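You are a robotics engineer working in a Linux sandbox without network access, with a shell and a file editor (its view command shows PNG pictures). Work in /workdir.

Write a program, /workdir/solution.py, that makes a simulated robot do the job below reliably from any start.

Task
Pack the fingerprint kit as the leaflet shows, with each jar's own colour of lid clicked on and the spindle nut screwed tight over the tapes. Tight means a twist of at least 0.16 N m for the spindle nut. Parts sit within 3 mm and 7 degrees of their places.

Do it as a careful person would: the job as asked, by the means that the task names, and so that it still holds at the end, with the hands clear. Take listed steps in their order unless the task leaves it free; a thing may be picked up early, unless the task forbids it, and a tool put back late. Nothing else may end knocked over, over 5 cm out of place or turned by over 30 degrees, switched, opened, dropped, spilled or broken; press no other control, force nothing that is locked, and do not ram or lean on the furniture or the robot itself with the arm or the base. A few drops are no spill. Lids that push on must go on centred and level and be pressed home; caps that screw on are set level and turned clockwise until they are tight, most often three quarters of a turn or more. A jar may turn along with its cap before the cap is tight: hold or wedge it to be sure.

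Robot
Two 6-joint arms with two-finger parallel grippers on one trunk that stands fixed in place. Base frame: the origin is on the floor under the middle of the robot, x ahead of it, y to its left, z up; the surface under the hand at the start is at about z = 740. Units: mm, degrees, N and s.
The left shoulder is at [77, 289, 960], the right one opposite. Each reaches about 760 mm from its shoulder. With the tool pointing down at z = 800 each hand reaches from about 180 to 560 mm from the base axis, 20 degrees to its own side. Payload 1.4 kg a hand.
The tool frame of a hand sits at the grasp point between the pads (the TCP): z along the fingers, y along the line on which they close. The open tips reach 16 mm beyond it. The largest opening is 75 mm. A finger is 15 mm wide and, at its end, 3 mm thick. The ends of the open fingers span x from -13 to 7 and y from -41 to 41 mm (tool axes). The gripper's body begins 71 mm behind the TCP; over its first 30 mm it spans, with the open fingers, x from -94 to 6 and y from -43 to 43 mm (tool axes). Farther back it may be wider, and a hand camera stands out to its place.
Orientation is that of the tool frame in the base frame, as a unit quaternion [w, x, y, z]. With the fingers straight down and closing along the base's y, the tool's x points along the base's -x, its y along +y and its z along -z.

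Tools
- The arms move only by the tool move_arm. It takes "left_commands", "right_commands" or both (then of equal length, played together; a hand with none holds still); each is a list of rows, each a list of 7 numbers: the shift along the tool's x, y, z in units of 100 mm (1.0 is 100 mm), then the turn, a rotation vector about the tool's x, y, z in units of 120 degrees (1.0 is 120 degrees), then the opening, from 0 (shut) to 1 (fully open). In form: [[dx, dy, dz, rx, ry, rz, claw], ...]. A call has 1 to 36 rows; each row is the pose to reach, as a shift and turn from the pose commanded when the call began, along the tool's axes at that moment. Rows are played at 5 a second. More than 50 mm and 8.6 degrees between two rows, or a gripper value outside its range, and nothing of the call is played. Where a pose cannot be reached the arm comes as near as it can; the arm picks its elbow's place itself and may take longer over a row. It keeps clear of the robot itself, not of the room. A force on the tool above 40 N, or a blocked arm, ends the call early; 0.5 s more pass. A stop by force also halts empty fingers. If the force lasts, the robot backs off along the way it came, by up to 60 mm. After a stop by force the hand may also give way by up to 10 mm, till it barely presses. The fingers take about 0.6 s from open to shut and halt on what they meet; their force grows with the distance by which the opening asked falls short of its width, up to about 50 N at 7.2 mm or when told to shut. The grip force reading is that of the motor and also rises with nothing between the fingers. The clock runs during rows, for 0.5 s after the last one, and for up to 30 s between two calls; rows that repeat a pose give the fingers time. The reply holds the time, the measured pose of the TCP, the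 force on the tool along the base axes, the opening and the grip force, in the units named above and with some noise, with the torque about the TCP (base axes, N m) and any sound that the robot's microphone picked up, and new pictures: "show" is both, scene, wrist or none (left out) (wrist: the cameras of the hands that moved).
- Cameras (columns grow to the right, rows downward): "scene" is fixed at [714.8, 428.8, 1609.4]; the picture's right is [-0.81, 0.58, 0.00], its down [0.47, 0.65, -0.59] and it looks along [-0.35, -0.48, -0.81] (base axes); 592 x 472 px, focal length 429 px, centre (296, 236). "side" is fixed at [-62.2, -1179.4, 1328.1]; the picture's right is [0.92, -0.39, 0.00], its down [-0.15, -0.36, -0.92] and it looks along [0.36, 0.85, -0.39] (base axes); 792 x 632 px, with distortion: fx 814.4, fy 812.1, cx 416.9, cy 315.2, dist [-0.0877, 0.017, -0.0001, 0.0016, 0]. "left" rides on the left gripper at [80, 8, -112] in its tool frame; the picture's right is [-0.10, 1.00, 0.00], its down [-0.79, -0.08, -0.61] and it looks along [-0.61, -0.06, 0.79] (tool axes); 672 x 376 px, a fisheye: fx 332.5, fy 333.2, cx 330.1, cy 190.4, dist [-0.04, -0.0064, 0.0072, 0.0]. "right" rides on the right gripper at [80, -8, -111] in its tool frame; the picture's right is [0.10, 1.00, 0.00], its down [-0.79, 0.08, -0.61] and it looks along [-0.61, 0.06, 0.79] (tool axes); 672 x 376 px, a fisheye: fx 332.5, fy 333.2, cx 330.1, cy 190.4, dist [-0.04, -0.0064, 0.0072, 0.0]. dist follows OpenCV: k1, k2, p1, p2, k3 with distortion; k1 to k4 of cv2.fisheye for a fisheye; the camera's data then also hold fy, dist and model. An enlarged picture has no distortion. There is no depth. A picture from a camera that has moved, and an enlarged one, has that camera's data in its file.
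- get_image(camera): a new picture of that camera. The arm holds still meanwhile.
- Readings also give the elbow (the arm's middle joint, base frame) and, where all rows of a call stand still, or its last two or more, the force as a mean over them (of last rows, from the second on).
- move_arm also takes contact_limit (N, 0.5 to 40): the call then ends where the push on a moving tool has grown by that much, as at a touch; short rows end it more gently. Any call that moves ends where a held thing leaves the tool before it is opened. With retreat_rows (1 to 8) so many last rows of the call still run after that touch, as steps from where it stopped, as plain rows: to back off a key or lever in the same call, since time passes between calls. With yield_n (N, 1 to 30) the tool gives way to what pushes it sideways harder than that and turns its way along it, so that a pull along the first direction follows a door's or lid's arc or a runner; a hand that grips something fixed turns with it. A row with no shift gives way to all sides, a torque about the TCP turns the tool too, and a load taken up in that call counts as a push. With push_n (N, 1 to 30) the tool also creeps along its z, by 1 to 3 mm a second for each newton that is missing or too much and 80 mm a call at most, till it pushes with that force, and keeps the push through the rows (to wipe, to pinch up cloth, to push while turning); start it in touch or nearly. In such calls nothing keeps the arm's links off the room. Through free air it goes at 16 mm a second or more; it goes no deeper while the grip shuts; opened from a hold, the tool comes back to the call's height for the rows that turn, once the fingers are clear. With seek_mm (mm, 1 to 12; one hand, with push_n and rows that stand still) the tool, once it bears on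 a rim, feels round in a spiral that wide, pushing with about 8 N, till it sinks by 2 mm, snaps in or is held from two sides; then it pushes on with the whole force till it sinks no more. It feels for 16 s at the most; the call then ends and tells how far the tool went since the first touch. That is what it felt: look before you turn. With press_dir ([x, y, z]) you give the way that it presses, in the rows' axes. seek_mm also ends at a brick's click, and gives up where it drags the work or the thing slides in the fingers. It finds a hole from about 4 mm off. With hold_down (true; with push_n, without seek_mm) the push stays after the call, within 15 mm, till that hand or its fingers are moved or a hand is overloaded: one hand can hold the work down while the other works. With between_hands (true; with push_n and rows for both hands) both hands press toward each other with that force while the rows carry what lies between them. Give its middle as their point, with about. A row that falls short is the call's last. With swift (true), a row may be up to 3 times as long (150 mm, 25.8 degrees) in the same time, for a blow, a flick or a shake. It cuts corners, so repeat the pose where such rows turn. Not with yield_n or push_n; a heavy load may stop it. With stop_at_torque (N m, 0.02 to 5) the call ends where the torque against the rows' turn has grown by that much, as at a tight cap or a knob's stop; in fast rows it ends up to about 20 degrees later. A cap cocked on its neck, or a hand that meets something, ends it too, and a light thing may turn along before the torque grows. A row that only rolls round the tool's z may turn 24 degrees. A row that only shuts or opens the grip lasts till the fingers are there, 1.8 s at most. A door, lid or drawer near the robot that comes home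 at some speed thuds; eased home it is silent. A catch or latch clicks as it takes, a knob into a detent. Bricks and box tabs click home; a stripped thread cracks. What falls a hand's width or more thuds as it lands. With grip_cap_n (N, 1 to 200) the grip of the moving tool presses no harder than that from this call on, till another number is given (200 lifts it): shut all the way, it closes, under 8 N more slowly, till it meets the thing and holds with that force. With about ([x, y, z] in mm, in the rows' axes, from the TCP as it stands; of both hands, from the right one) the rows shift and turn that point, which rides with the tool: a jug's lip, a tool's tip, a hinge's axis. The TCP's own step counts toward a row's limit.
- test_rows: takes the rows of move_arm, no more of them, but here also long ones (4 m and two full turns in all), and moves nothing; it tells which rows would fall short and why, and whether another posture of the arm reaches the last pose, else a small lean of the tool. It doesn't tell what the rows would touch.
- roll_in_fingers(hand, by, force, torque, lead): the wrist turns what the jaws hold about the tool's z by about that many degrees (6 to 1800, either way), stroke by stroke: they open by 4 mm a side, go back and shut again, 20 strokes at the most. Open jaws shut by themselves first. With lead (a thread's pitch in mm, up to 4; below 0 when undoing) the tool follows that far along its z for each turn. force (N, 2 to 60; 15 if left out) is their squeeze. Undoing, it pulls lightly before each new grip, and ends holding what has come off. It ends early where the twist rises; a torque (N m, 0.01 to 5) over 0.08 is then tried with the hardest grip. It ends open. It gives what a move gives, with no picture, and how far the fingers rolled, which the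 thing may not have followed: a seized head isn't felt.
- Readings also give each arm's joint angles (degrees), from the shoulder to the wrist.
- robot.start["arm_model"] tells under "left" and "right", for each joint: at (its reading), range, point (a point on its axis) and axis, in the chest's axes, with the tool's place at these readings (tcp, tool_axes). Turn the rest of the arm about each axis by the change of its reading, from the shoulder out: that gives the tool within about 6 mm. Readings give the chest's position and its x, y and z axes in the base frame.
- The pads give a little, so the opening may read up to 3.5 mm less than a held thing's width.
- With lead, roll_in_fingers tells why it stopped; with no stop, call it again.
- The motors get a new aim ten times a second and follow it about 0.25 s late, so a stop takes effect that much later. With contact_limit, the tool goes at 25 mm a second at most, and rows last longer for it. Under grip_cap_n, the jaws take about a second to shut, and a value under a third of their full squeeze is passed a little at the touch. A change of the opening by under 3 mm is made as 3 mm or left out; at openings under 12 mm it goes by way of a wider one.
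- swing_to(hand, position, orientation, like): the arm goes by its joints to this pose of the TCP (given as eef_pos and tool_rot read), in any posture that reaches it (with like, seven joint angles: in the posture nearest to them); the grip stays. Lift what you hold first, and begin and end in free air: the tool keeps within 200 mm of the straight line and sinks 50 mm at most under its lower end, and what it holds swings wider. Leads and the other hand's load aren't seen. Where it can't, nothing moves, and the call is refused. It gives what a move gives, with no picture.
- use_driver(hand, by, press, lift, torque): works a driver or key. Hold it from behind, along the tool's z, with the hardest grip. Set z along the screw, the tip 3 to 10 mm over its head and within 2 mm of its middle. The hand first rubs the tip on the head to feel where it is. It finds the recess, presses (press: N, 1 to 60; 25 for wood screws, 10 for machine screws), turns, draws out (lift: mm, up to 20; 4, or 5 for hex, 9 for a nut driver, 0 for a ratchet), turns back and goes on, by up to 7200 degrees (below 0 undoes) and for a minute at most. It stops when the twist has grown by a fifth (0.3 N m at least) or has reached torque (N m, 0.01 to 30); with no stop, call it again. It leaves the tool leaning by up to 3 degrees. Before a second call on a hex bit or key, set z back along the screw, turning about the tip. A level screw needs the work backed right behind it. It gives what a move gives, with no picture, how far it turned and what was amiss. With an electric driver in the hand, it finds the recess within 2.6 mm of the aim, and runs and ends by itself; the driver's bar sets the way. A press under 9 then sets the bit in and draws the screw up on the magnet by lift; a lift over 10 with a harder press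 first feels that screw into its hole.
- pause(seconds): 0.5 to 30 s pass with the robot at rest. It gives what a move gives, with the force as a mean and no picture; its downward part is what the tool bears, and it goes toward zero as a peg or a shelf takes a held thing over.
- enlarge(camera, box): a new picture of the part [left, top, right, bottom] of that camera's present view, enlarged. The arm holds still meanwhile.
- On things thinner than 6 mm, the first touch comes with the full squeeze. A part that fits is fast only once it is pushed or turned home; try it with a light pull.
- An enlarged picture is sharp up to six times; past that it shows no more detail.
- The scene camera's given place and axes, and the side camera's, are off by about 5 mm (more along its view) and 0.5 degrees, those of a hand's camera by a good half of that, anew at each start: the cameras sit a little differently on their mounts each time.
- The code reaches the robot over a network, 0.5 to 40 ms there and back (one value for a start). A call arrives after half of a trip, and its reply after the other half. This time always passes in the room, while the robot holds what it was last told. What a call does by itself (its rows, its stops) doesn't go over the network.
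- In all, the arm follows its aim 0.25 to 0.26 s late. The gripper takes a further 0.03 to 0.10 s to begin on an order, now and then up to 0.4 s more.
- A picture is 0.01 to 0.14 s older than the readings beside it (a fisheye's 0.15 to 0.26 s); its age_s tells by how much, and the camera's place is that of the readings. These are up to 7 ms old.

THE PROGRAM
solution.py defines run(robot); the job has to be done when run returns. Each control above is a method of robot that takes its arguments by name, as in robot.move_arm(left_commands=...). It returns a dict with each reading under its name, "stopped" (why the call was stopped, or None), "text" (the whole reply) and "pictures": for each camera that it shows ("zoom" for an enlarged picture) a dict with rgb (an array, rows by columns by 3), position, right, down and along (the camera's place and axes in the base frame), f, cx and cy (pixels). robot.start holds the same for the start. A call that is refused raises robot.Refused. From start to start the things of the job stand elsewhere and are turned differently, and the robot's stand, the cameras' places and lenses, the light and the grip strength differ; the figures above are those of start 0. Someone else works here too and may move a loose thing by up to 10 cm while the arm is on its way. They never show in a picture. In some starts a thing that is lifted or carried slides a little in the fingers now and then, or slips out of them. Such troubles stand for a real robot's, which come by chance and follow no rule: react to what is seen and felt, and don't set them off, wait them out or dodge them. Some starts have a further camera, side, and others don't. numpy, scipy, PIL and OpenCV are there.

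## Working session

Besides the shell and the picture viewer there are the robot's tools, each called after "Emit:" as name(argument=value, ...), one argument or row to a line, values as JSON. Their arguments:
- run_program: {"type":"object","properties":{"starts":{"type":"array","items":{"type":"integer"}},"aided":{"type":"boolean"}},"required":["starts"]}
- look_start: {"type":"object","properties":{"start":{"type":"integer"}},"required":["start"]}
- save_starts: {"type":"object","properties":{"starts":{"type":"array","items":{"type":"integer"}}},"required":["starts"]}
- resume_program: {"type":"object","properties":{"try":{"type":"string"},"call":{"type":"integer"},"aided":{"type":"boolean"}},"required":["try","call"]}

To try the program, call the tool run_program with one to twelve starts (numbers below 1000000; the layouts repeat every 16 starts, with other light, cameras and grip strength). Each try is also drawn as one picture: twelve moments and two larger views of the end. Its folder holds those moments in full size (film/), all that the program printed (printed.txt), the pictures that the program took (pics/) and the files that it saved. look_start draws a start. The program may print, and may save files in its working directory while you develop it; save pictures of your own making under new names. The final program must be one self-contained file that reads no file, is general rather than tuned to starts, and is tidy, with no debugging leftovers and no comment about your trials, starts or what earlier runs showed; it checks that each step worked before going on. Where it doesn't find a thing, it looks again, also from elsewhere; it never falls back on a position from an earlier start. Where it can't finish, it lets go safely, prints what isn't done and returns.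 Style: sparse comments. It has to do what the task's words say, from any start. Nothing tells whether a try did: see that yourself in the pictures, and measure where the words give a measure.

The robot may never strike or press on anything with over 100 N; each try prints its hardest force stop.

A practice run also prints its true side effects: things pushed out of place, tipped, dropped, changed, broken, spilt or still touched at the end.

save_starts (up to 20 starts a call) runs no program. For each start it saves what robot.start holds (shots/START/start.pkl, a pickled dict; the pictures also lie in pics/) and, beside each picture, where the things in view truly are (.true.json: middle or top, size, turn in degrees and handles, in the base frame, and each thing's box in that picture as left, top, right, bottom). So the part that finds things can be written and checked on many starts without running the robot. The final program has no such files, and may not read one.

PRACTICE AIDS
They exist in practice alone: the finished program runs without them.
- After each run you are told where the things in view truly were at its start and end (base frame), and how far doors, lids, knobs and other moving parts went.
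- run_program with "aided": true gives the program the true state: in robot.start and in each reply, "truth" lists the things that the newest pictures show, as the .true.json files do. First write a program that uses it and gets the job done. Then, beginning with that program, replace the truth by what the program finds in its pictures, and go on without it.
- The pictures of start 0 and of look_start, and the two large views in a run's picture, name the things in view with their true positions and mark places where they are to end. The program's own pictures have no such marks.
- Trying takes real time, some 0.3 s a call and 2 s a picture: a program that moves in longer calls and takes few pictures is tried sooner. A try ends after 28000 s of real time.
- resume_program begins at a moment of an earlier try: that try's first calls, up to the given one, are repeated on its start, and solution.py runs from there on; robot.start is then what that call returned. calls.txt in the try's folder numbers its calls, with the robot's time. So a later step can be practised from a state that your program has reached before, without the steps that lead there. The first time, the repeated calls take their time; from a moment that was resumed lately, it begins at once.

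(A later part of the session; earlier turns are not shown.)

```bash
cd /workdir && ls && wc -l src/*.py
```

```text
base.py
cal1.pkl
cal2.py
cal3.py
cam.py
det0.pkl
det8.pkl
drift.py
ed.py
ent.py
exp.py
exp_a.py
exp_cal.py
exp_nut.py
exp_nut2.py
exp_nut3.py
exp_nut4.py
exp_res.py
exp_servo.py
fingerG.npy
fitprof.py
lay.py
lg.sh
log.txt
mk.sh
mm.py
mont.py
off.py
offl.py
old
pics
pt.sh
rim.py
runs
sh.py
shots
slips.py
solution.py
src
st.py
start0
surv.py
t.py
t10.py
t11.py
t12.py
t13.py
t14.py
t15.py
t16.py
t17.py
t18.py
t19.py
t2.py
t20.py
t21.py
t22.py
t3.py
t4.py
t5.py
t6.py
t7.py
t8.py
t9.py
v
  209 src/a_geom.py
  163 src/b_shapes.py
  171 src/c1_track.py
   99 src/c2_detect.py
  229 src/d_arm.py
  227 src/e_world.py
  143 src/f_survey.py
  163 src/g_plan.py
  315 src/h_job.py
 1719 total
```

```bash
cd /workdir && cat src/a_geom.py src/b_shapes.py src/c1_track.py
```

```text
"""Packs the fingerprint kit. Units are mm, degrees, N and s; poses are 4x4 matrices."""
from collections import namedtuple
from contextlib import suppress

import cv2
import numpy as np
from numpy.linalg import norm
from scipy.optimize import linear_sum_assignment
from scipy.spatial.transform import Rotation

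TABLE, DECK = 740.0, 774.0
SIDES = {'left': 1, 'right': -1}
X, Y, Z = np.eye(3)


class Failure(Exception):
    pass
import time, pickle, os  #DBG
np.set_printoptions(suppress=True, precision=2, linewidth=220)  #DBG
def log(*a):  #DBG
    with open('log.txt', 'a') as f: print(*['%.2f' % v if isinstance(v, (float, np.floating)) else v for v in a], file=f)  #DBG


# ---------------------------------------------------------------- geometry

def unit(v):
    return v / np.maximum(norm(v, axis=-1, keepdims=True), 1e-9)


def rotation(vector):
    v = np.radians(vector)
    angle = norm(v, axis=-1)[..., None, None]
    k = np.cross(np.eye(3), v[..., None, :])
    return np.eye(3) + np.sinc(angle / np.pi) * k + 0.5 * np.sinc(angle / (2 * np.pi)) ** 2 * (k @ k)


def pose(position=(0, 0, 0), turn=np.eye(3)):
    position = np.asarray(position, float)
    T = np.zeros(np.broadcast_shapes(position.shape[:-1], turn.shape[:-2]) + (4, 4))
    T[..., :3, :3], T[..., :3, 3], T[..., 3, 3] = turn, position, 1
    return T


def spin(axis, angle):
    return pose(turn=rotation(np.multiply.outer(angle, axis)))


def inverse(T):
    back = np.swapaxes(T[..., :3, :3], -1, -2)
    return pose(-(back @ T[..., :3, 3:])[..., 0], back)


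def from_twist(d):
    return pose(d[..., :3], rotation(d[..., 3:]))


def to_twist(T):
    turn = Rotation.from_matrix(T[..., :3, :3].reshape(-1, 3, 3)).as_rotvec(degrees=True)
    return np.concatenate([T[..., :3, 3], turn.reshape(T.shape[:-2] + (3,))], -1)


def apply(T, points):
    return points @ np.swapaxes(T[..., :3, :3], -1, -2) + T[..., None, :3, 3]


def moved(T, spheres):
    points = apply(T, spheres[:, :3])
    return np.concatenate([points, np.broadcast_to(spheres[:, 3:], points.shape[:-1] + (1,))], -1)


def locus(T, point):
    return T[:3, :3] @ point + T[:3, 3]


def raised(T, height):
    return pose(np.multiply.outer(height, Z)) @ T


def yaw_of(T):
    return np.degrees(np.arctan2(T[..., 1, 0], T[..., 0, 0]))


def lean_of(T):
    return np.degrees(np.arccos(np.clip(T[..., 2, 2], -1, 1)))


def wrap(angle, period=360):
    return (angle + period / 2) % period - period / 2


def circle(count):
    angle = (np.arange(count) + 0.5) * 2 * np.pi / count
    return np.stack([np.cos(angle), np.sin(angle), 0 * angle], -1)


def between(a, b, count):
    return np.add(a, np.multiply.outer((np.arange(count) + 0.5) / count, np.subtract(b, a)))


def easing(count):
    pace = np.cumsum(np.minimum(1, 0.4 * np.minimum(np.arange(count) + 1, count - np.arange(count))))
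    return pace / pace[-1]


def grid(*axes):
    return np.stack(np.meshgrid(*axes, indexing='ij'), -1).reshape(-1, len(axes)).astype(float)


# ---------------------------------------------------------------- kinematics

DOWN = pose(turn=np.diag([-1.0, 1.0, -1.0]))
JOINT_POINTS = np.array([(0, 0, 0), (20, 0, 0), (20, 0, 264), (265, 0, 324), (265, 0, 250), (265, 0, 250)], float)
JOINT_ZERO = np.array([0, 0, 90, 90, 90, 0], float)
JOINT_LOW = np.array([-110, -60, 17, -87, 15, -117], float)
JOINT_HIGH = np.array([110, 110, 165, 87, 165, 117], float)


def tool_pose(position, heading, pitch):
    """Fingers down, leaning towards the heading by the pitch, and closing along a level line."""
    return pose(position) @ spin(Z, heading) @ spin(-Y, pitch) @ DOWN


def shoulder(side):
    return np.array([60.0, 300.0 * side, 960.0])


def joint_axes(side):
    return np.array([-side * Z, Y, Y, Y, side * X, side * Z])


def links(side, q):
    """The frames of the six links, each at its joint, and that of the tool."""
    turns = rotation((q - JOINT_ZERO)[..., None] * joint_axes(side))
    frames, T = [], pose(shoulder(side))
    for i, offset in enumerate(np.diff(JOINT_POINTS, axis=0, prepend=0)):
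        T = T @ pose(offset, turns[..., i, :, :])
        frames.append(T)
    return frames + [T @ pose([-44, 0, -166.3]) @ DOWN]


def forward(side, q):
    return links(side, q)[-1]


def jacobian(side, q):
    """Columns: the tool's shift and turn, in base axes, for one radian of each joint."""
    *frames, tool = links(side, q)
    axes = np.array([T[:3, :3] @ axis for T, axis in zip(frames, joint_axes(side))])
    return np.vstack([np.cross(axes, tool[:3, 3] - np.array(frames)[:, :3, 3]).T, axes.T])


def backward(side, T):
    """Joint angles for tool poses; NaN where the arm is too short."""
    wrist = T[..., :3, 3] - 166.3 * T[..., :3, 2] - 44 * T[..., :3, 0] - shoulder(side)
    swing = np.arctan2(wrist[..., 1], wrist[..., 0])
    R = spin(-Z, np.degrees(swing)) @ T @ DOWN
    tip = np.arctan2(R[..., 0, 2], R[..., 2, 2])
    out = np.hypot(wrist[..., 0], wrist[..., 1]) - 20 + 74 * np.sin(tip)
    up = wrist[..., 2] + 74 * np.cos(tip)
    upper, lower = 264, np.hypot(245, 60)
    cosine = (out ** 2 + up ** 2 - upper ** 2 - lower ** 2) / (2 * upper * lower)
    bend = np.arccos(np.where(abs(cosine) <= 1, cosine, np.nan))
    q2 = np.arctan2(out, up) - np.arctan2(lower * np.sin(bend), upper + lower * np.cos(bend))
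    q3 = bend + np.arctan2(60, 245)
    q5 = np.pi / 2 - side * np.arcsin(np.clip(R[..., 1, 2], -1, 1))
    q6 = side * np.arctan2(R[..., 1, 0], R[..., 1, 1])
    return np.degrees(np.stack([-side * swing, q2, q3, tip - q2 - q3 + np.pi, q5, q6], -1))


def slack(q):
    """Degrees to the nearest joint limit; negative where the pose is out of reach."""
    return np.nan_to_num(np.minimum(q - JOINT_LOW, JOINT_HIGH - q).min(-1), nan=-99)


# ---------------------------------------------------------------- pictures

class Picture:
    def __init__(self, data):
        self.rgb = data['rgb']
        self.size = np.array(self.rgb.shape[1::-1])
        u, _, vt = np.linalg.svd(np.array([data['right'], data['down'], data['along']], float).T)
        self.nominal = pose(data['position'], u @ vt)
        self.focal = np.array([data['f'], data.get('fy', data['f'])], float)
        self.centre = np.array([data['cx'], data['cy']]) - 0.5
        self.fisheye = data.get('model') == 'fisheye'
        self.dist = np.resize(np.r_[data.get('dist', []), np.zeros(5)], 5)
        self.linear = cv2.GaussianBlur((self.rgb.astype(np.float32) / 100) ** 1.8, (0, 0), 0.7)

    def project(self, points):
        xy, depth, k = points[..., :2], points[..., 2:], self.dist
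        if self.fisheye:
            angle = np.arctan2(norm(xy, axis=-1, keepdims=True), depth)
            m = unit(xy) * angle * np.polyval([k[3], k[2], k[1], k[0], 1], angle ** 2)
        else:
            m = np.clip(xy / np.maximum(depth, 1e-3), -3, 3)
            r2 = np.minimum((m ** 2).sum(-1, keepdims=True), 1.5)
            skew = 2 * m * (m @ k[[3, 2]])[..., None] + r2 * k[[3, 2]]
            m = m * np.polyval([k[4], k[1], k[0], 1], r2) + skew
        return m * self.focal + self.centre

    def holds(self, pixels, margin=3):
        return ((pixels > margin) & (pixels < self.size - 1 - margin)).all(-1)


def sample(image, pixels):
    flat = pixels.reshape(-1, 2).astype(np.float32)
    rows = np.resize(flat, (len(flat) // 1024 + 1, 1024, 2))
    values = cv2.remap(image, rows, None, cv2.INTER_LINEAR, borderMode=cv2.BORDER_REPLICATE)
    return values.reshape((-1,) + image.shape[2:])[:len(flat)].reshape(pixels.shape[:-1] + image.shape[2:])
from a_geom import *
#MAIN


# ---------------------------------------------------------------- shapes

class Shape:
    """Edges for fitting to pictures, and upright boxes and cylinders for occlusion and collision."""

    def __init__(self):
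        self.edges = np.zeros((0, 3, 3))  # point, tangent, direction towards the darker side (or zero)
        self.rods = np.zeros((0, 11))     # point on the axis, axis, free side (or zero), radius, taper
        self.solids = np.zeros((0, 7))    # centre, half sizes, round or not
        self.cores = np.zeros((0, 7))

    def line(self, a, b, spacing=4, dark=(0, 0, 0)):
        points = between(a, b, int(norm(np.subtract(b, a)) / spacing) + 1)
        rows = np.stack(np.broadcast_arrays(points, unit(np.subtract(b, a, dtype=float)), dark), 1)
        self.edges = np.vstack([self.edges, rows])
        return self

    def ring(self, radius, z, at=(0, 0), dark=False):
        out = circle(int(12 + 1.4 * radius))
        rows = np.stack([radius * out + [*at, z], np.cross(Z, out), -out * dark], 1)
        self.edges = np.vstack([self.edges, rows])
        return self

    def rod(self, a, b, r0, r1, free=(0, 0, 0)):
        length = norm(np.subtract(b, a))
        ends = [[*end, *np.subtract(b, a) / length, *free, radius, (r1 - r0) / length] for end, radius in ((a, r0), (b, r1))]
        self.rods = np.vstack([self.rods, between(*ends, int(length / 3) + 1)])
        return self

    def solid(self, centre, half, is_round=False, core=None):
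        self.solids = np.vstack([self.solids, [*centre, *half, is_round]])
        if core is not None:
            self.cores = np.vstack([self.cores, [*centre, *np.subtract(core, 0.3), is_round]])
        return self

    def lathe(self, profile, rings, at=(0, 0)):
        for (r0, z0), (r1, z1) in zip(profile, profile[1:]):
            if z1 - z0 > 3:
                self.rod((*at, z0), (*at, z1), r0, r1)
            if z1 > z0:
                wide, slim, half = max(r0, r1), min(r0, r1), (z1 - z0) / 2
                self.solid((*at, z0 + half), (wide, wide, half), True, (slim, slim, half + 0.25))
        for radius, z in rings:
            self.ring(radius, z, at)
        return self

    def box(self, low, high, bevel=0.0, spacing=4):
        low, high = np.add(low, bevel), np.subtract(high, bevel)
        corners = grid(*zip(low, high))
        for i, j in grid(range(8), range(8)).astype(int):
            if i < j and (corners[i] != corners[j]).sum() == 1:
                step = 2 * unit(corners[j] - corners[i])
                if bevel:
                    free = unit(np.sign((corners[i] + corners[j] - low - high).round(3)))
                    self.rod(corners[i] + step, corners[j] - step, bevel, bevel, free)
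                else:
                    self.line(corners[i] + step, corners[j] - step, spacing)
        half = (high - low) / 2
        return self.solid(low + half, half + bevel, core=half + 0.7 * bevel)

    @property
    def spheres(self):
        return np.vstack([np.pad(self.edges[::3, 0], ((0, 0), (0, 1))), self.rods[::3, [0, 1, 2, 9]]])

    def outline(self, eye):
        centre, axis, free, radius, taper = np.hsplit(self.rods, [3, 6, 9, 10])
        along = ((eye - centre) * axis).sum(1, keepdims=True)
        across = eye - centre - along * axis
        cosine = (radius + taper * along) / np.maximum(norm(across, axis=1, keepdims=True), 1e-6)
        rows = [self.edges]
        for sign in (1, -1):
            out = cosine * unit(across) + sign * np.sqrt(np.maximum(1 - cosine ** 2, 0)) * np.cross(axis, unit(across))
            exists = (abs(cosine[:, 0]) < 1) & (((out - 0.7 * free) * free).sum(1) >= 0)
            rows.append(np.stack([centre + radius * out, axis + taper * out, 0 * out], 1)[exists])
        rows = np.vstack(rows)
        return rows[~Solids([(pose(), self.cores)]).hide(eye, rows[:, 0])]


class Solids:
    def __init__(self, groups):
        groups = [(T, rows) for T, rows in groups if len(rows)]
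        self.frames = np.vstack([np.zeros((0, 4, 4))] + [T @ pose(rows[:, :3]) for T, rows in groups])
        rows = np.vstack([np.zeros((0, 7))] + [rows for _, rows in groups])
        self.half, self.is_round = rows[:, 3:6], rows[:, 6] > 0

    def hide(self, eye, points, margin=0.0):
        """Which points lie behind or inside a solid."""
        frames = inverse(self.frames)
        start = apply(frames, np.atleast_2d(eye))
        way = apply(frames, points) - start + 1e-9
        half = (self.half + [margin, margin, 0])[:, None]
        t0, t1 = (-half - start) / way, (half - start) / way
        near, far = np.minimum(t0, t1).max(-1), np.maximum(t0, t1).min(-1)
        a, b = (way[..., :2] ** 2).sum(-1), (way * start)[..., :2].sum(-1)
        root = np.sqrt(np.maximum(b * b - a * ((start[..., :2] ** 2).sum(-1) - half[..., 0] ** 2), 0))
        near = np.where(self.is_round[:, None], np.maximum(near, (-b - root) / a), near)
        far = np.where(self.is_round[:, None], np.minimum(far, (-b + root) / a), far)
        return ((near < far) & (near < 1) & (far > 0)).any(0)

    def distance(self, points, limit=60.0):
        flat = points.reshape(-1, 3)
        best = np.full(len(flat), float(limit))
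        for T, half, is_round in zip(self.frames, self.half, self.is_round):
            near = np.flatnonzero((abs(flat - T[:3, 3]) < abs(T[:3, :3]) @ half + limit).all(1))
            local = abs((flat[near] - T[:3, 3]) @ T[:3, :3])
            if is_round:
                local[:, 0], local[:, 1] = np.hypot(local[:, 0], local[:, 1]), -1e3
            gap = local - half
            best[near] = np.minimum(best[near], norm(np.maximum(gap, 0), axis=1) + np.minimum(gap.max(1), 0))
        return best.reshape(points.shape[:-1])


def caddy_shape():
    shape = Shape().box((-170, -80, TABLE - DECK), (170, 80, 0), spacing=7)
    shape.edges = shape.edges[shape.edges[:, 0, 2] > TABLE - DECK + 1]
    for x, radius in ((-140, 6.75), (-98, 6.75), (-56, 6.75), (-5, 12.75), (53, 19.75)):
        shape.ring(radius, 0, (x, 42), dark=True)
    shape.ring(27, 0, (-125, -40), dark=True).ring(27, 0, (-60, -40)).ring(27, 0, (5, -40))
    shape.ring(22.8, 0, (-60, -40), dark=True)
    for x, sign in grid((66, 104, 142), (1, -1)):
        shape.line((x + sign * 8.75, -67, 0), (x + sign * 8.75, -13, 0), dark=-sign * X)
        shape.line((x - 7, sign * 28.75 - 40, 0), (x + 7, sign * 28.75 - 40, 0), dark=-sign * Y)
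    return shape.lathe([(12, 0), (12, 47), (9, 50), (3, 50), (3, 61.3), (2.3, 62)], [(12, 47), (9, 50), (2.3, 62)], (125, 40))


def finger_shape(opening):
    outer = [(6.5, 2.5, 13.3), (6.9, 3.6, 5.9), (6.7, 5.2, -3.2), (7.1, 6.8, -13), (7.7, 8.9, -19.5), (7.8, 12.5, -28.4),
             (8.2, 19.7, -46.4)]
    inner = [(-1.8, 0, 15.8), (-4.7, -0.2, 14.8), (-12.3, -0.2, 7), (-17.7, -0.1, 0.9), (-27, 0.4, -9.6), (-41.3, 1.4, -25.7)]
    slices = [(-8, 3, 11, 16), (-15, 4, 4, 11), (-24, 5.5, -6, 4), (-37, 9, -20, -6), (-55, 16, -38, -20), (-94, 23, -71, -38)]
    shape = Shape().solid((-42, 0, -86), (52, 45, 15))
    for sign in (1, -1):
        for line in (outer, inner) if opening > 30 else (outer,):
            points = np.add(line, opening / 2 * Y) * [1, sign, 1]
                shape.line(a, b, 2.5)
        for back, thick, low, high in slices:
            centre = ((back + 7.5) / 2, sign * (opening + thick) / 2, (low + high) / 2)
            shape.solid(centre, ((7.5 - back) / 2, thick / 2, (high - low) / 2))
    return shape


CADDY = caddy_shape()
JAR = Shape().lathe([(21, 0), (21, 36), (18, 36), (18, 45), (17, 46)], [(21, 1.5), (21, 23), (21, 35.7), (18, 45), (15.9, 46)])
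LID = Shape().lathe([(22.4, 0), (22.4, 13), (21, 15)], [(22.4, 0), (21, 15)])
CARD = Shape().box((-8, -28, 0), (8, 28, 66), bevel=1.3)
TAPE = Shape().lathe([(27, 0), (27, 24)], [(27, 0), (27, 24), (14.7, 24), (12.9, 24)])
NUT = Shape().lathe([(18, 0), (18, 16), (16, 18)], [(18, 0), (16, 18)])
TORCH = Shape().lathe([(11.9, 0), (11.9, 62), (14.4, 68), (14.4, 86)], [(11.9, 1), (14.4, 86), (12, 86)])
LOUPE = Shape().lathe([(19, 0), (19, 26), (16, 29), (16, 44)], [(19, 1.4), (19, 26), (16, 44), (12.9, 44)])
BRUSH = Shape().lathe([(6, 0), (6, 82), (6.5, 82), (6.5, 98), (7, 98), (9.5, 113), (12, 128), (12, 128.2), (8, 134)],
                      [(6, 1), (6.5, 82), (7, 98), (12, 128), (8, 134)])
WAND = Shape().lathe([(6, 0), (6, 82), (7.9, 82), (7.9, 101), (7, 102)], [(6, 1), (7.9, 82), (7, 102)])
BRUSH_RACK = Shape().box((-80, -25, 0), (80, 25, 26))
CARD_RACK = Shape().box((-75, -40, 0), (75, 40, 22))
LEAFLET = Shape().box((0, -109, 0), (2, 311, 300), spacing=12).box((-0.2, -73, 11), (0, 73, 80), spacing=7)
LEAFLET.solid((60, 101, 150), (58, 200, 150))
FURNITURE = Shape().solid((500, 0, TABLE - 50), (600, 1500, 50)).solid((40, 0, 830), (120, 430, 30))
FURNITURE.solid((0, 0, 1200), (45, 45, 400), True).solid((60, 300, 920), (50, 50, 70), True).solid((60, -300, 920), (50, 50, 70), True)
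from b_shapes import *
#MAIN


# ---------------------------------------------------------------- fitting shapes to pictures

STEP = 1e-3
NUDGES = from_twist(np.vstack([np.zeros(6), STEP * np.eye(6)]))


def image_edges(picture, T, rows):
    """Pixels of the edge points and their normals, which point to the darker side where that is known."""
    points = rows[:, 0]
    pixels, ahead, aside = picture.project(apply(T, np.stack([points, points + 0.1 * rows[:, 1], points + 0.1 * rows[:, 2]])))
    normals = unit(ahead - pixels)[:, ::-1] * [-1, 1]
    return pixels, np.where(((aside - pixels) * normals).sum(1, keepdims=True) < 0, -normals, normals)


def pixel_rates(picture, T, points):
    pixels = picture.project(apply(T @ NUDGES, points))
    return np.moveaxis(pixels[1:] - pixels[0], 0, -1) / STEP


def contrast(before, after, darkens):
    step = before - after
    size = np.where(darkens, np.maximum(step.mean(-1), 0), norm(step, axis=-1) / 1.7)
    return size, ((before + after).mean(-1) / 2 + 0.03) ** -0.6


def find_edges(picture, pixels, normals, darkens, reach):
    """Offsets along the normals to the likeliest edges, and how strong those are."""
    offsets = np.arange(-np.ceil(reach) - 1.5, np.ceil(reach) + 1.6, 0.5)
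    line = pixels[:, None] + normals[:, None] * offsets[:, None]
    aside = 1.5 * (normals[:, None, ::-1] * [-1, 1])
    values = sample(picture.linear, np.stack([line - aside, line, line + aside])).mean(0)
    size, gain = contrast(values[:, :-4], values[:, 4:], darkens[:, None])
    offsets = offsets[3:-3]
    peak = (size[:, 1:-1] >= size[:, 2:]) & (size[:, 1:-1] > size[:, :-2])
    strength = np.where(peak, (size * gain)[:, 1:-1], 0)
    j = (np.sqrt(strength) * np.exp(-(offsets / reach) ** 2)).argmax(1)
    i = np.arange(len(j))
    a, b, c = size[i, j], size[i, j + 1], size[i, j + 2]
    return offsets[j] + np.clip(0.25 * (a - c) / np.minimum(a - 2 * b + c, -1e-9), -0.5, 0.5), strength[i, j]


def best_shift(picture, pixels, normals, darkens, spread):
    """The shift in the picture, within the given covariance, that lays most edge points on edges."""
    reach = np.minimum(3.5 * np.sqrt(np.diag(spread)), 200) + 1
    step = max(1.0, np.sqrt(reach.prod()) / 14)
    shift, score = np.zeros(2), 0
    image = picture.linear if step < 2.5 else cv2.GaussianBlur(picture.linear, (0, 0), step / 2.5)
    for step, reach, image in ((step, reach, image), (max(1.0, step / 3), np.full(2, step), picture.linear)):
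        shifts = shift + grid(*[step * np.arange(-n, n + 1) for n in (reach / step).astype(int)])
        spots = pixels + shifts[:, None]
        size, gain = contrast(*sample(image, np.stack([spots - step * normals, spots + step * normals])), darkens)
        scores = (np.minimum(size * gain, 0.35) / 0.35 * picture.holds(spots)).mean(1)
        scores -= 0.006 * (shifts @ np.linalg.inv(spread + np.eye(2)) * shifts).sum(1)
        shift, score = shifts[scores.argmax()], scores.max()
    return shift, score


class Fit:
    """The pose of a shape in a picture, starting from a guess with a known covariance in the shape's frame."""

    FAINT = 0.05

    def __init__(self, picture, shape, guess, spread, others):
        self.picture, self.shape, self.guess, self.others = picture, shape, guess, others
        self.spread = spread + 1e-8 * np.eye(6)
        self.pose, self.hits, self.count, self.share, self.surprise = guess, (), 0, 0.0, 0.0
        rows = self.visible(guess)
        self.size = len(rows)
        if len(rows) >= 12:
            self.refine(self.search(rows[::len(rows) // 120 + 1]))

    def visible(self, T):
        rows = self.shape.outline(inverse(T)[:3, 3])
        points = apply(T, rows[:, 0])
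        keep = self.picture.holds(self.picture.project(points)) & (points[:, 2] > 20)
        return rows[keep][~self.others.hide(np.zeros(3), points[keep], 1.5)]

    def search(self, rows):
        rates = pixel_rates(self.picture, self.guess, rows[:, 0])
        mean_rate = rates.mean(0)
        shift_spread = mean_rate @ self.spread @ mean_rate.T
        gain = self.spread @ mean_rate.T @ np.linalg.inv(shift_spread + 0.01 * np.eye(2))
        rest = self.spread - gain @ mean_rate @ self.spread
        warp = np.sqrt(np.einsum('nai,ij,naj', rates, rest, rates) / len(rows))
        draws = np.random.default_rng(0).multivariate_normal(np.zeros(6), rest, int(min(40, warp ** 2 / 2)) + 1, check_valid='ignore')
        draws[0] = 0
        found = []
        for draw in draws:
            edges = image_edges(self.picture, self.guess @ from_twist(draw), rows)
            shift, score = best_shift(self.picture, *edges, rows[:, 2].any(1), shift_spread)
            found.append((score, draw, edges[0] + shift))
        _, state, target = max(found, key=lambda item: item[0])
        for _ in range(2):
            state = state + gain @ (target - image_edges(self.picture, self.guess @ from_twist(state), rows)[0]).mean(0)
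        self.reach = np.clip(2 + 1.5 * warp, 3, 12)
        return state

    def refine(self, state):
        prior = np.linalg.inv(self.spread)
        for reach in np.geomspace(self.reach, 2, 3 + int(self.reach / 3)):
            T = self.guess @ from_twist(state)
            rows = self.visible(T)
            if len(rows) < 12:
                return
            pixels, normals = image_edges(self.picture, T, rows)
            offsets, strength = find_edges(self.picture, pixels, normals, rows[:, 2].any(1), reach)
            rates = np.einsum('na,nai->ni', normals, pixel_rates(self.picture, T, rows[:, 0]))
            noise = np.hypot(0.25, 0.1 * norm(rates[:, :3], axis=1))
            trust = np.clip(strength / self.FAINT - 0.7, 0, 1) * min(1, 40 / len(rows)) / noise ** 2
            step = np.zeros(6)
            for scale in (reach / 2, reach / 3, reach / 4, reach / 4):
                weights = trust / (1 + ((offsets - rates @ step) / np.maximum(scale, 1.3 * noise)) ** 2) ** 1.5
                self.information = rates.T @ (weights[:, None] * rates)
                step = np.linalg.solve(self.information + prior, rates.T @ (weights * offsets) - prior @ state)
            state = to_twist(from_twist(state) @ from_twist(step))
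        misses = offsets - rates @ step
        self.pose, self.pull = self.guess @ from_twist(state), rates.T @ (weights * misses)
        self.rows, self.hits = rows, (abs(misses) < 2.5 * noise) & (strength > self.FAINT)
        self.count, self.share = self.hits.sum(), self.hits.mean()
        self.surprise = np.sqrt(state @ prior @ state)

    @property
    def score(self):
        return len(self.hits) * (self.share - 0.4)


class Belief:
    """One Gaussian over the errors of the arms and cameras and the poses of all things."""

    def __init__(self):
        self.mean, self.cov = np.zeros(0), np.zeros((0, 0))

    def add(self, sigma):
        block = slice(len(self.mean), len(self.mean) + len(sigma))
        self.mean, self.cov = np.pad(self.mean, (0, len(sigma))), np.pad(self.cov, (0, len(sigma)))
        self.fade(block, 0, sigma)
        return block

    def fade(self, block, keep, sigma):
        keep = np.broadcast_to(keep, len(sigma))
        self.mean[block] *= keep
        self.cov[block] *= keep[:, None]
        self.cov[:, block] *= keep
        self.cov[block, block] += np.diag((1 - keep ** 2) * np.square(sigma))

    def loosen(self, block, sigma):
        self.cov[block, block] += np.diag(np.square(sigma))

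    def linearise(self, function, origin=None):
        poses = function(self.mean + np.vstack([0 * self.mean, STEP * np.eye(len(self.mean))]))
        twists = to_twist(inverse(poses[0] if origin is None else origin) @ poses)
        return poses[0], twists[0], (twists[1:] - twists[0]).T / STEP

    def predict(self, function):
        T, _, rates = self.linearise(function)
        return T, rates @ self.cov @ rates.T

    def update(self, function, seen, information, pull=np.zeros(6)):
        start = self.mean
        for _ in range(5):
            _, miss, rates = self.linearise(function, seen)
            gain = self.cov @ rates.T @ np.linalg.inv(np.eye(6) + information @ rates @ self.cov @ rates.T)
            before, self.mean = self.mean, start + gain @ (pull - information @ (miss + rates @ (start - self.mean)))
            if abs(rates @ (self.mean - before)).max() < 0.5:
                break
        self.cov = self.cov - gain @ information @ rates @ self.cov
        self.cov = (self.cov + self.cov.T) / 2
```

```bash
cd /workdir && cat src/c2_detect.py src/f_survey.py
```

```text
from c1_track import *
#MAIN


# ---------------------------------------------------------------- finding things by colour

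WOOD, GLARE, GREEN, BLACK, WHITE, RED, ORANGE, BLUE, PURPLE, YELLOW, BRASS, HIDDEN = range(12)
COLOURS = np.array([  # warmth, magenta and brightness against the table's, then their spreads
    (0.02, -0.02, -0.05, 0.11, 0.05, 0.45), (-0.16, 0.01, 0.45, 0.07, 0.04, 0.3), (-0.35, -0.115, 0.3, 0.08, 0.035, 0.35),
    (-0.36, 0.02, -0.7, 0.1, 0.06, 0.5), (-0.34, -0.01, 0.7, 0.08, 0.035, 0.35), (0.5, 0.7, -0.4, 0.25, 0.2, 0.55),
    (0.56, 0.08, -0.45, 0.17, 0.09, 0.45), (-0.85, 0.04, -0.15, 0.15, 0.07, 0.4), (-0.4, 0.8, -0.9, 0.2, 0.28, 0.4),
    (0.04, -0.22, 0.6, 0.09, 0.05, 0.22), (0.35, -0.33, -0.15, 0.25, 0.1, 0.5)], np.float32)
OPPONENTS = np.array([(0.707, 0, -0.707), (0.707, -1.414, 0.707), (0.333, 0.333, 0.333)], np.float32).T
WORK_LOW, WORK_HIGH = np.array([178, -620]), np.array([800, 600])


class View:
    """A picture taken from a known place, as a map of colour names."""

    def __init__(self, picture, place, robot_solids):
        self.picture, self.eye, self.to_camera = picture, place[:3, 3], inverse(place)
        shades = np.log(cv2.GaussianBlur(picture.rgb.astype(np.float32), (0, 0), 0.8) + 6) @ OPPONENTS
        shades -= self.table_shade(shades)
        cost = [(((shades - mean) / spread) ** 2).sum(-1) + 2 * np.log(spread.prod()) for mean, spread in COLOURS.reshape(-1, 2, 3)]
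        self.names = np.pad(np.argmin(cost, 0).astype(np.uint8)[1:-1, 1:-1], 1, constant_values=HIDDEN)
        self.cover(robot_solids)

    def cover(self, solids):
        for T, half in zip(solids.frames, solids.half):
            corners = apply(self.to_camera @ T, grid(*[(-1, 0, 1)] * 3) * (half + 4))
            if corners[:, 2].max() > 20:
                hull = cv2.convexHull(self.picture.project(corners[corners[:, 2] > 0]).round().astype(np.int32))
                cv2.fillConvexPoly(self.names, hull, HIDDEN)

    def table_shade(self, shades):
        pixels = self.picture.project(apply(self.to_camera, grid(range(200, 800, 6), range(-500, 550, 6), [TABLE])))
        found = sample(shades, np.vstack([pixels[self.picture.holds(pixels)], self.picture.centre]))
        shade = np.array([0.4, -0.02, 0])
        for _ in range(4):
            weights = np.exp(-(((found - shade)[:, :2] / [0.1, 0.06]) ** 2).sum(1)) + 1e-9
            shade = weights @ found / weights.sum()
        return shade.astype(np.float32)

    def colours(self, points):
        local = apply(self.to_camera, points)
        u, v = np.moveaxis(np.clip(self.picture.project(local).round(), 0, self.picture.size - 1).astype(int), -1, 0)
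        names = np.where(local[..., 2] > 20, self.names[v, u], HIDDEN)
        return names, (names != HIDDEN) * np.minimum(1, self.picture.focal[0] / norm(local, axis=-1)) ** 2


class Patch:
    """The part of a thing that has one colour, as an upright box or cylinder."""

    def __init__(self, colour, half, bottom, top, is_round=True):
        self.colour, self.centre, self.half = colour, (bottom + top) / 2 * Z, np.array([*half, (top - bottom) / 2])
        self.body = Solids([(pose(), Shape().solid(self.centre, self.half, is_round).solids)])
        self.step = np.clip(np.median(self.half) / 3, 4, 16)
        lattice = np.outer(np.arange(100), 1.22074 ** -np.arange(1, 4)) % 1
        self.points = self.centre + (2 * lattice - 1) * (self.half + 2.5 * self.step)

    def match(self, views, poses):
        """How much more of the patch's outline has its colour than of what lies around it."""
        points, sums = apply(poses, self.points), np.zeros((2, 2, len(poses)))
        for view in views:
            names, weights = view.colours(points)
            if weights.any():
                eyes = np.repeat(apply(inverse(poses), view.eye[None]), len(self.points), 1)
                inside = self.body.hide(eyes.reshape(-1, 3), (3 * self.points - 2 * eyes).reshape(-1, 3)).reshape(names.shape)
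                weights = weights * np.array([inside, ~inside])
                sums += [(weights * (names == self.colour)).sum(-1), weights.sum(-1)]
        return sums[0, 0] / (sums[1, 0] + 6) - (sums[0, 1] + 6) / (sums[1, 1] + 12)

    def spots(self, views, height, low, high, taken):
        xs, ys = np.arange(low[0], high[0], self.step), np.arange(low[1], high[1], self.step)
        spots, total, weight = grid(xs, ys, [height]), 0, 0.1
        for names, weights in (view.colours(spots) for view in views):
            total, weight = total + weights * (names == self.colour), weight + weights
        share = (total / weight).reshape(len(xs), len(ys))
        peaks = cv2.blur(share, (3, 3)) - cv2.blur(share, (int(4 * self.half.max() / self.step) | 1,) * 2)
        order = np.argsort(-np.where(taken.distance(spots, 5) > 3, peaks.ravel(), -1))
        return spots[order[:250]]

    def search(self, views, rest, yaws, low, high, taken):
        """The likeliest poses, each the resting pose turned and shifted on the level, with their scores."""
        centre = apply(rest, self.centre[None])[0]
        spots = self.spots(views, centre[2], low, high, taken)[::1 + len(yaws) // 4]
        place = lambda rows: pose(rows[:, :3]) @ spin(Z, rows[:, 3]) @ pose(-centre) @ rest
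        rows = np.array([(*spot, yaw) for spot in spots for yaw in yaws])
        scores, found = self.match(views, place(rows)), []
        while len(rows) and len(found) < 4:
            best = rows[scores.argmax()]
            apart = norm(rows[:, :2] - best[:2], axis=1) > 6 * self.step
            rows, scores = rows[apart], scores[apart]
            moves = grid(*[(-self.step, 0, self.step)] * 2, [0], (-6, 0, 6) if len(yaws) > 1 else [0])
            for scale in (1, 1, 0.5, 0.25):
                near = self.match(views, place(best + scale * moves))
                best = best + scale * moves[near.argmax()]
            found.append((near.max() * (best[0] > WORK_LOW[0]), place(best[None])[0]))
        return sorted(found, key=lambda item: -item[0])
from e_world import *
#MAIN


# ---------------------------------------------------------------- the survey

LOOKOUTS = [((250, 330, 965), 0, 0), ((290, 130, 965), -20, 0), ((330, 30, 940), -45, 30), ((370, 90, 935), -110, -15),
            ((430, 170, 945), 60, 0), ((480, 320, 945), 0, 8), ((420, 450, 945), -75, 0), ((280, 480, 965), 10, 0)]
WHOLE = (WORK_LOW, WORK_HIGH)


def around(point, radius):
    return np.maximum(point[:2] - radius, WORK_LOW), np.minimum(point[:2] + radius, WORK_HIGH)


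class Surveyor(World):
    surveys = 0

    def park(self, arm):
        if abs(arm.q - PARKED).max() > 5:
            arm.sync()
            arm.follow([PARKED], hold=1)

    def tour(self, arm):
        arm.sync()
        for position, heading, pitch in LOOKOUTS:
            q = arm.solve(tool_pose(np.multiply(position, [1, arm.side, 1]), heading * arm.side + (0, 20, -20)[self.surveys % 3], pitch))
            if np.isfinite(q).all():
                arm.follow([np.clip(q, JOINT_LOW, JOINT_HIGH)], hold=2, opening=OPEN)
                yield self.snap(arm)
        self.park(arm)

    def fixed_shots(self):
        shots = [(camera, self.snap(camera)) for camera in self.cameras]
        shots += [(camera, self.zoom(camera, np.array([450, 280 * side, 760]), 700)) for camera in self.cameras for side in (1, -1)]
        return [(camera, picture) for camera, picture in shots if picture]

    def find_caddy(self, shots):
        views = [self.view(*shot) for shot in shots]
        guesses = self.caddy.patch.search(views, pose(DECK * Z), range(0, 180, 12), *WHOLE, Solids([]))
        best, sigma = (0, None), [14, 14, 0.2, 0.01, 0.01, 5]
        before = self.caddy.pose if self.caddy.known else None
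        for T in [T @ spin(Z, flip) for _, T in guesses for flip in (0, 180)]:
            for source, picture in shots:
                self.caddy.put(T, sigma)
                fit, relative = self.fit(source, picture, self.caddy, self.robot_solids(source))
                if fit.good and fit.count * fit.share ** 2 > best[0]:
                    best = fit.count * fit.share ** 2, T, source, picture
        self.caddy.base = None
        if best[0] > 120:
            self.caddy.put(best[1], sigma)
            self.observe(*best[2:], [self.caddy])
        elif before is not None:
            self.caddy.put(before, [3, 3, 0.2, 0.01, 0.01, 1])
        log('caddy', best[0], self.caddy.known and self.caddy.pose[:3, 3], before is not None and before[:3, 3])  #DBG
        return best[0] > 120

    def check_caddy(self, shots):
        doubts = {self.caddy: [(self.caddy.block, 0, [6, 6, 0, 0, 0, 3])]}
        fits = (self.observe(*shot, [self.caddy], doubts)[self.caddy] for shot in shots)
        return self.caddy.known and any(fit.good and fit.share > 0.75 for fit in fits) or self.find_caddy(shots)

    def survey(self):
        """Looks the table over with all cameras, which also calibrates them, and finds what isn't known yet."""
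        for arm in self.arms:
            self.park(arm)
        shots = self.fixed_shots()
        found = self.check_caddy(shots)
        for arm in self.arms:
            found = found or any(self.check_caddy([(arm, picture)]) for picture in self.tour(arm))
            self.park(arm)
        if not found:
            raise Failure('the caddy is not to be seen')
        views = []
        for source, picture in shots:
            self.observe(source, picture, [self.caddy])
            views.append(self.view(source, picture))
        for arm in self.arms:
            for picture in self.tour(arm):
                self.check_mount(arm, picture)
                self.observe(arm, picture, self.things(self.leaflet))
                views.append(self.view(arm, picture))
        self.surveys += 1
        self.find_all(views, shots)
        for source, picture in shots:
            self.observe(source, picture, self.things())

    def taken(self):
        groups = [(thing.pose, thing.shape.solids) for thing in self.things(*self.racks)]
        if self.leaflet.known:
            groups.append((self.leaflet.pose, Shape().solid((150, 101, 100), (165, 225, 200)).solids))
        return Solids(groups)

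    def find_all(self, views, shots):
        if not self.leaflet.known:
            rest = pose((TABLE + 3) * Z) @ spin(Y, 30)
            score, T = self.leaflet.patch.search(views, rest, range(-30, 31, 10), (500, -400), (900, 250), self.taken())[0]
            log('leaflet', score, T[:3, 3], yaw_of(T))  #DBG
            self.leaflet.put(T, [6, 6, 1, 0.3, 1, 5])
            for source, picture in shots:
                self.observe(source, picture, [self.leaflet])
            log('leaflet', self.leaflet.pose[:3, 3], yaw_of(self.leaflet.pose))  #DBG
        for view in views:
            view.cover(Solids([(self.leaflet.pose, LEAFLET.solids[:1] + [0, 0, 0, 3, 8, 5, 0])]))
        spots = grid(range(220, 700, 30), range(-450, 451, 30), [TABLE])
        names, weights = np.moveaxis([view.colours(spots[:, None] + 45 * circle(8)) for view in views], 1, 0)
        self.tabletop = spots[((weights * (names <= GLARE)).sum(0) > 0.5 * weights.sum(0)).all(1)]
        loose = [part for part in self.parts.values() if not part.done]
        gone = [part for part in loose if not part.known or part.patch.match(views, part.pose[None])[0] < 0.15]
        log('gone', [part.name for part in gone])  #DBG
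        for part in loose:
            if part.known and any(part.patch.colour == other.patch.colour for other in gone):
                part.lose()
        self.find(views, {part: around(part.last, 140) for part in loose if not part.known and part.last is not None}, 0.3)
        faint = [part for part in loose if part.kind is WANDS or part.kind is CARDS and part.patch.colour != BLUE]
        self.find(views, {part: WHOLE for part in loose if not part.known and part not in faint})
        for rack, kinds in zip(self.racks, ((BRUSHES, WANDS), (CARDS,))):
            members = [part for part in loose if part.kind in kinds]
            feet = [part.pose[:3, 3] for part in members if part.known]
            self.find(views, {part: around(np.mean(feet, 0), 130) if feet else WHOLE for part in members if not part.known})
            feet = np.array([part.pose[:2, 3] for part in members if part.known])
            if not rack.known and len(feet) == 3:
                along = np.linalg.svd(feet - feet.mean(0))[2][0]
                rack.put(pose([*feet.mean(0), TABLE]) @ spin(Z, np.degrees(np.arctan2(*along[::-1]))), [3, 3, 0.1, 0.05, 0.05, 3])

    def find(self, views, regions, least=0.22):
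        """Seeks each part in its region. Things of one colour match each other's places too, so these are shared out jointly."""
        parts, taken, matches = list(regions), self.taken(), []
        for i, part in enumerate(parts):
            yaws = [0] if part.is_round else range(0, 180, 20)
            for score, T in part.patch.search(views, pose((TABLE + part.kind.foot) * Z), yaws, *regions[part], taken):
                score -= 0.1 * sum(norm(T[:2, 3] - spot[:2]) < 15 for spot in part.denied)
                if score > least and all(norm(T[:2, 3] - other.pose[:2, 3]) > 30 for other in self.parts.values() if other.known):
                    matches.append((score, i, T))
        spots, table, poses = [], np.zeros((len(parts), len(matches))), {}
        for score, i, T in sorted(matches, key=lambda match: -match[0]):
            j = next((j for j, spot in enumerate(spots) if norm(T[:2, 3] - spot) < 30), len(spots))
            spots += [T[:2, 3]] * (j == len(spots))
            table[i, j], poses[i, j] = max((table[i, j], poses.get((i, j))), (score ** 2, T), key=lambda entry: entry[0])
        for i, j in zip(*linear_sum_assignment(table, maximize=True)):
            if table[i, j]:
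                parts[i].stand(poses[i, j], 3)
                log('found', parts[i].name, table[i, j] ** 0.5, poses[i, j][:2, 3], yaw_of(poses[i, j]), 'next', np.sort(np.delete(table[i], j))[-2:] ** 0.5)  #DBG
```

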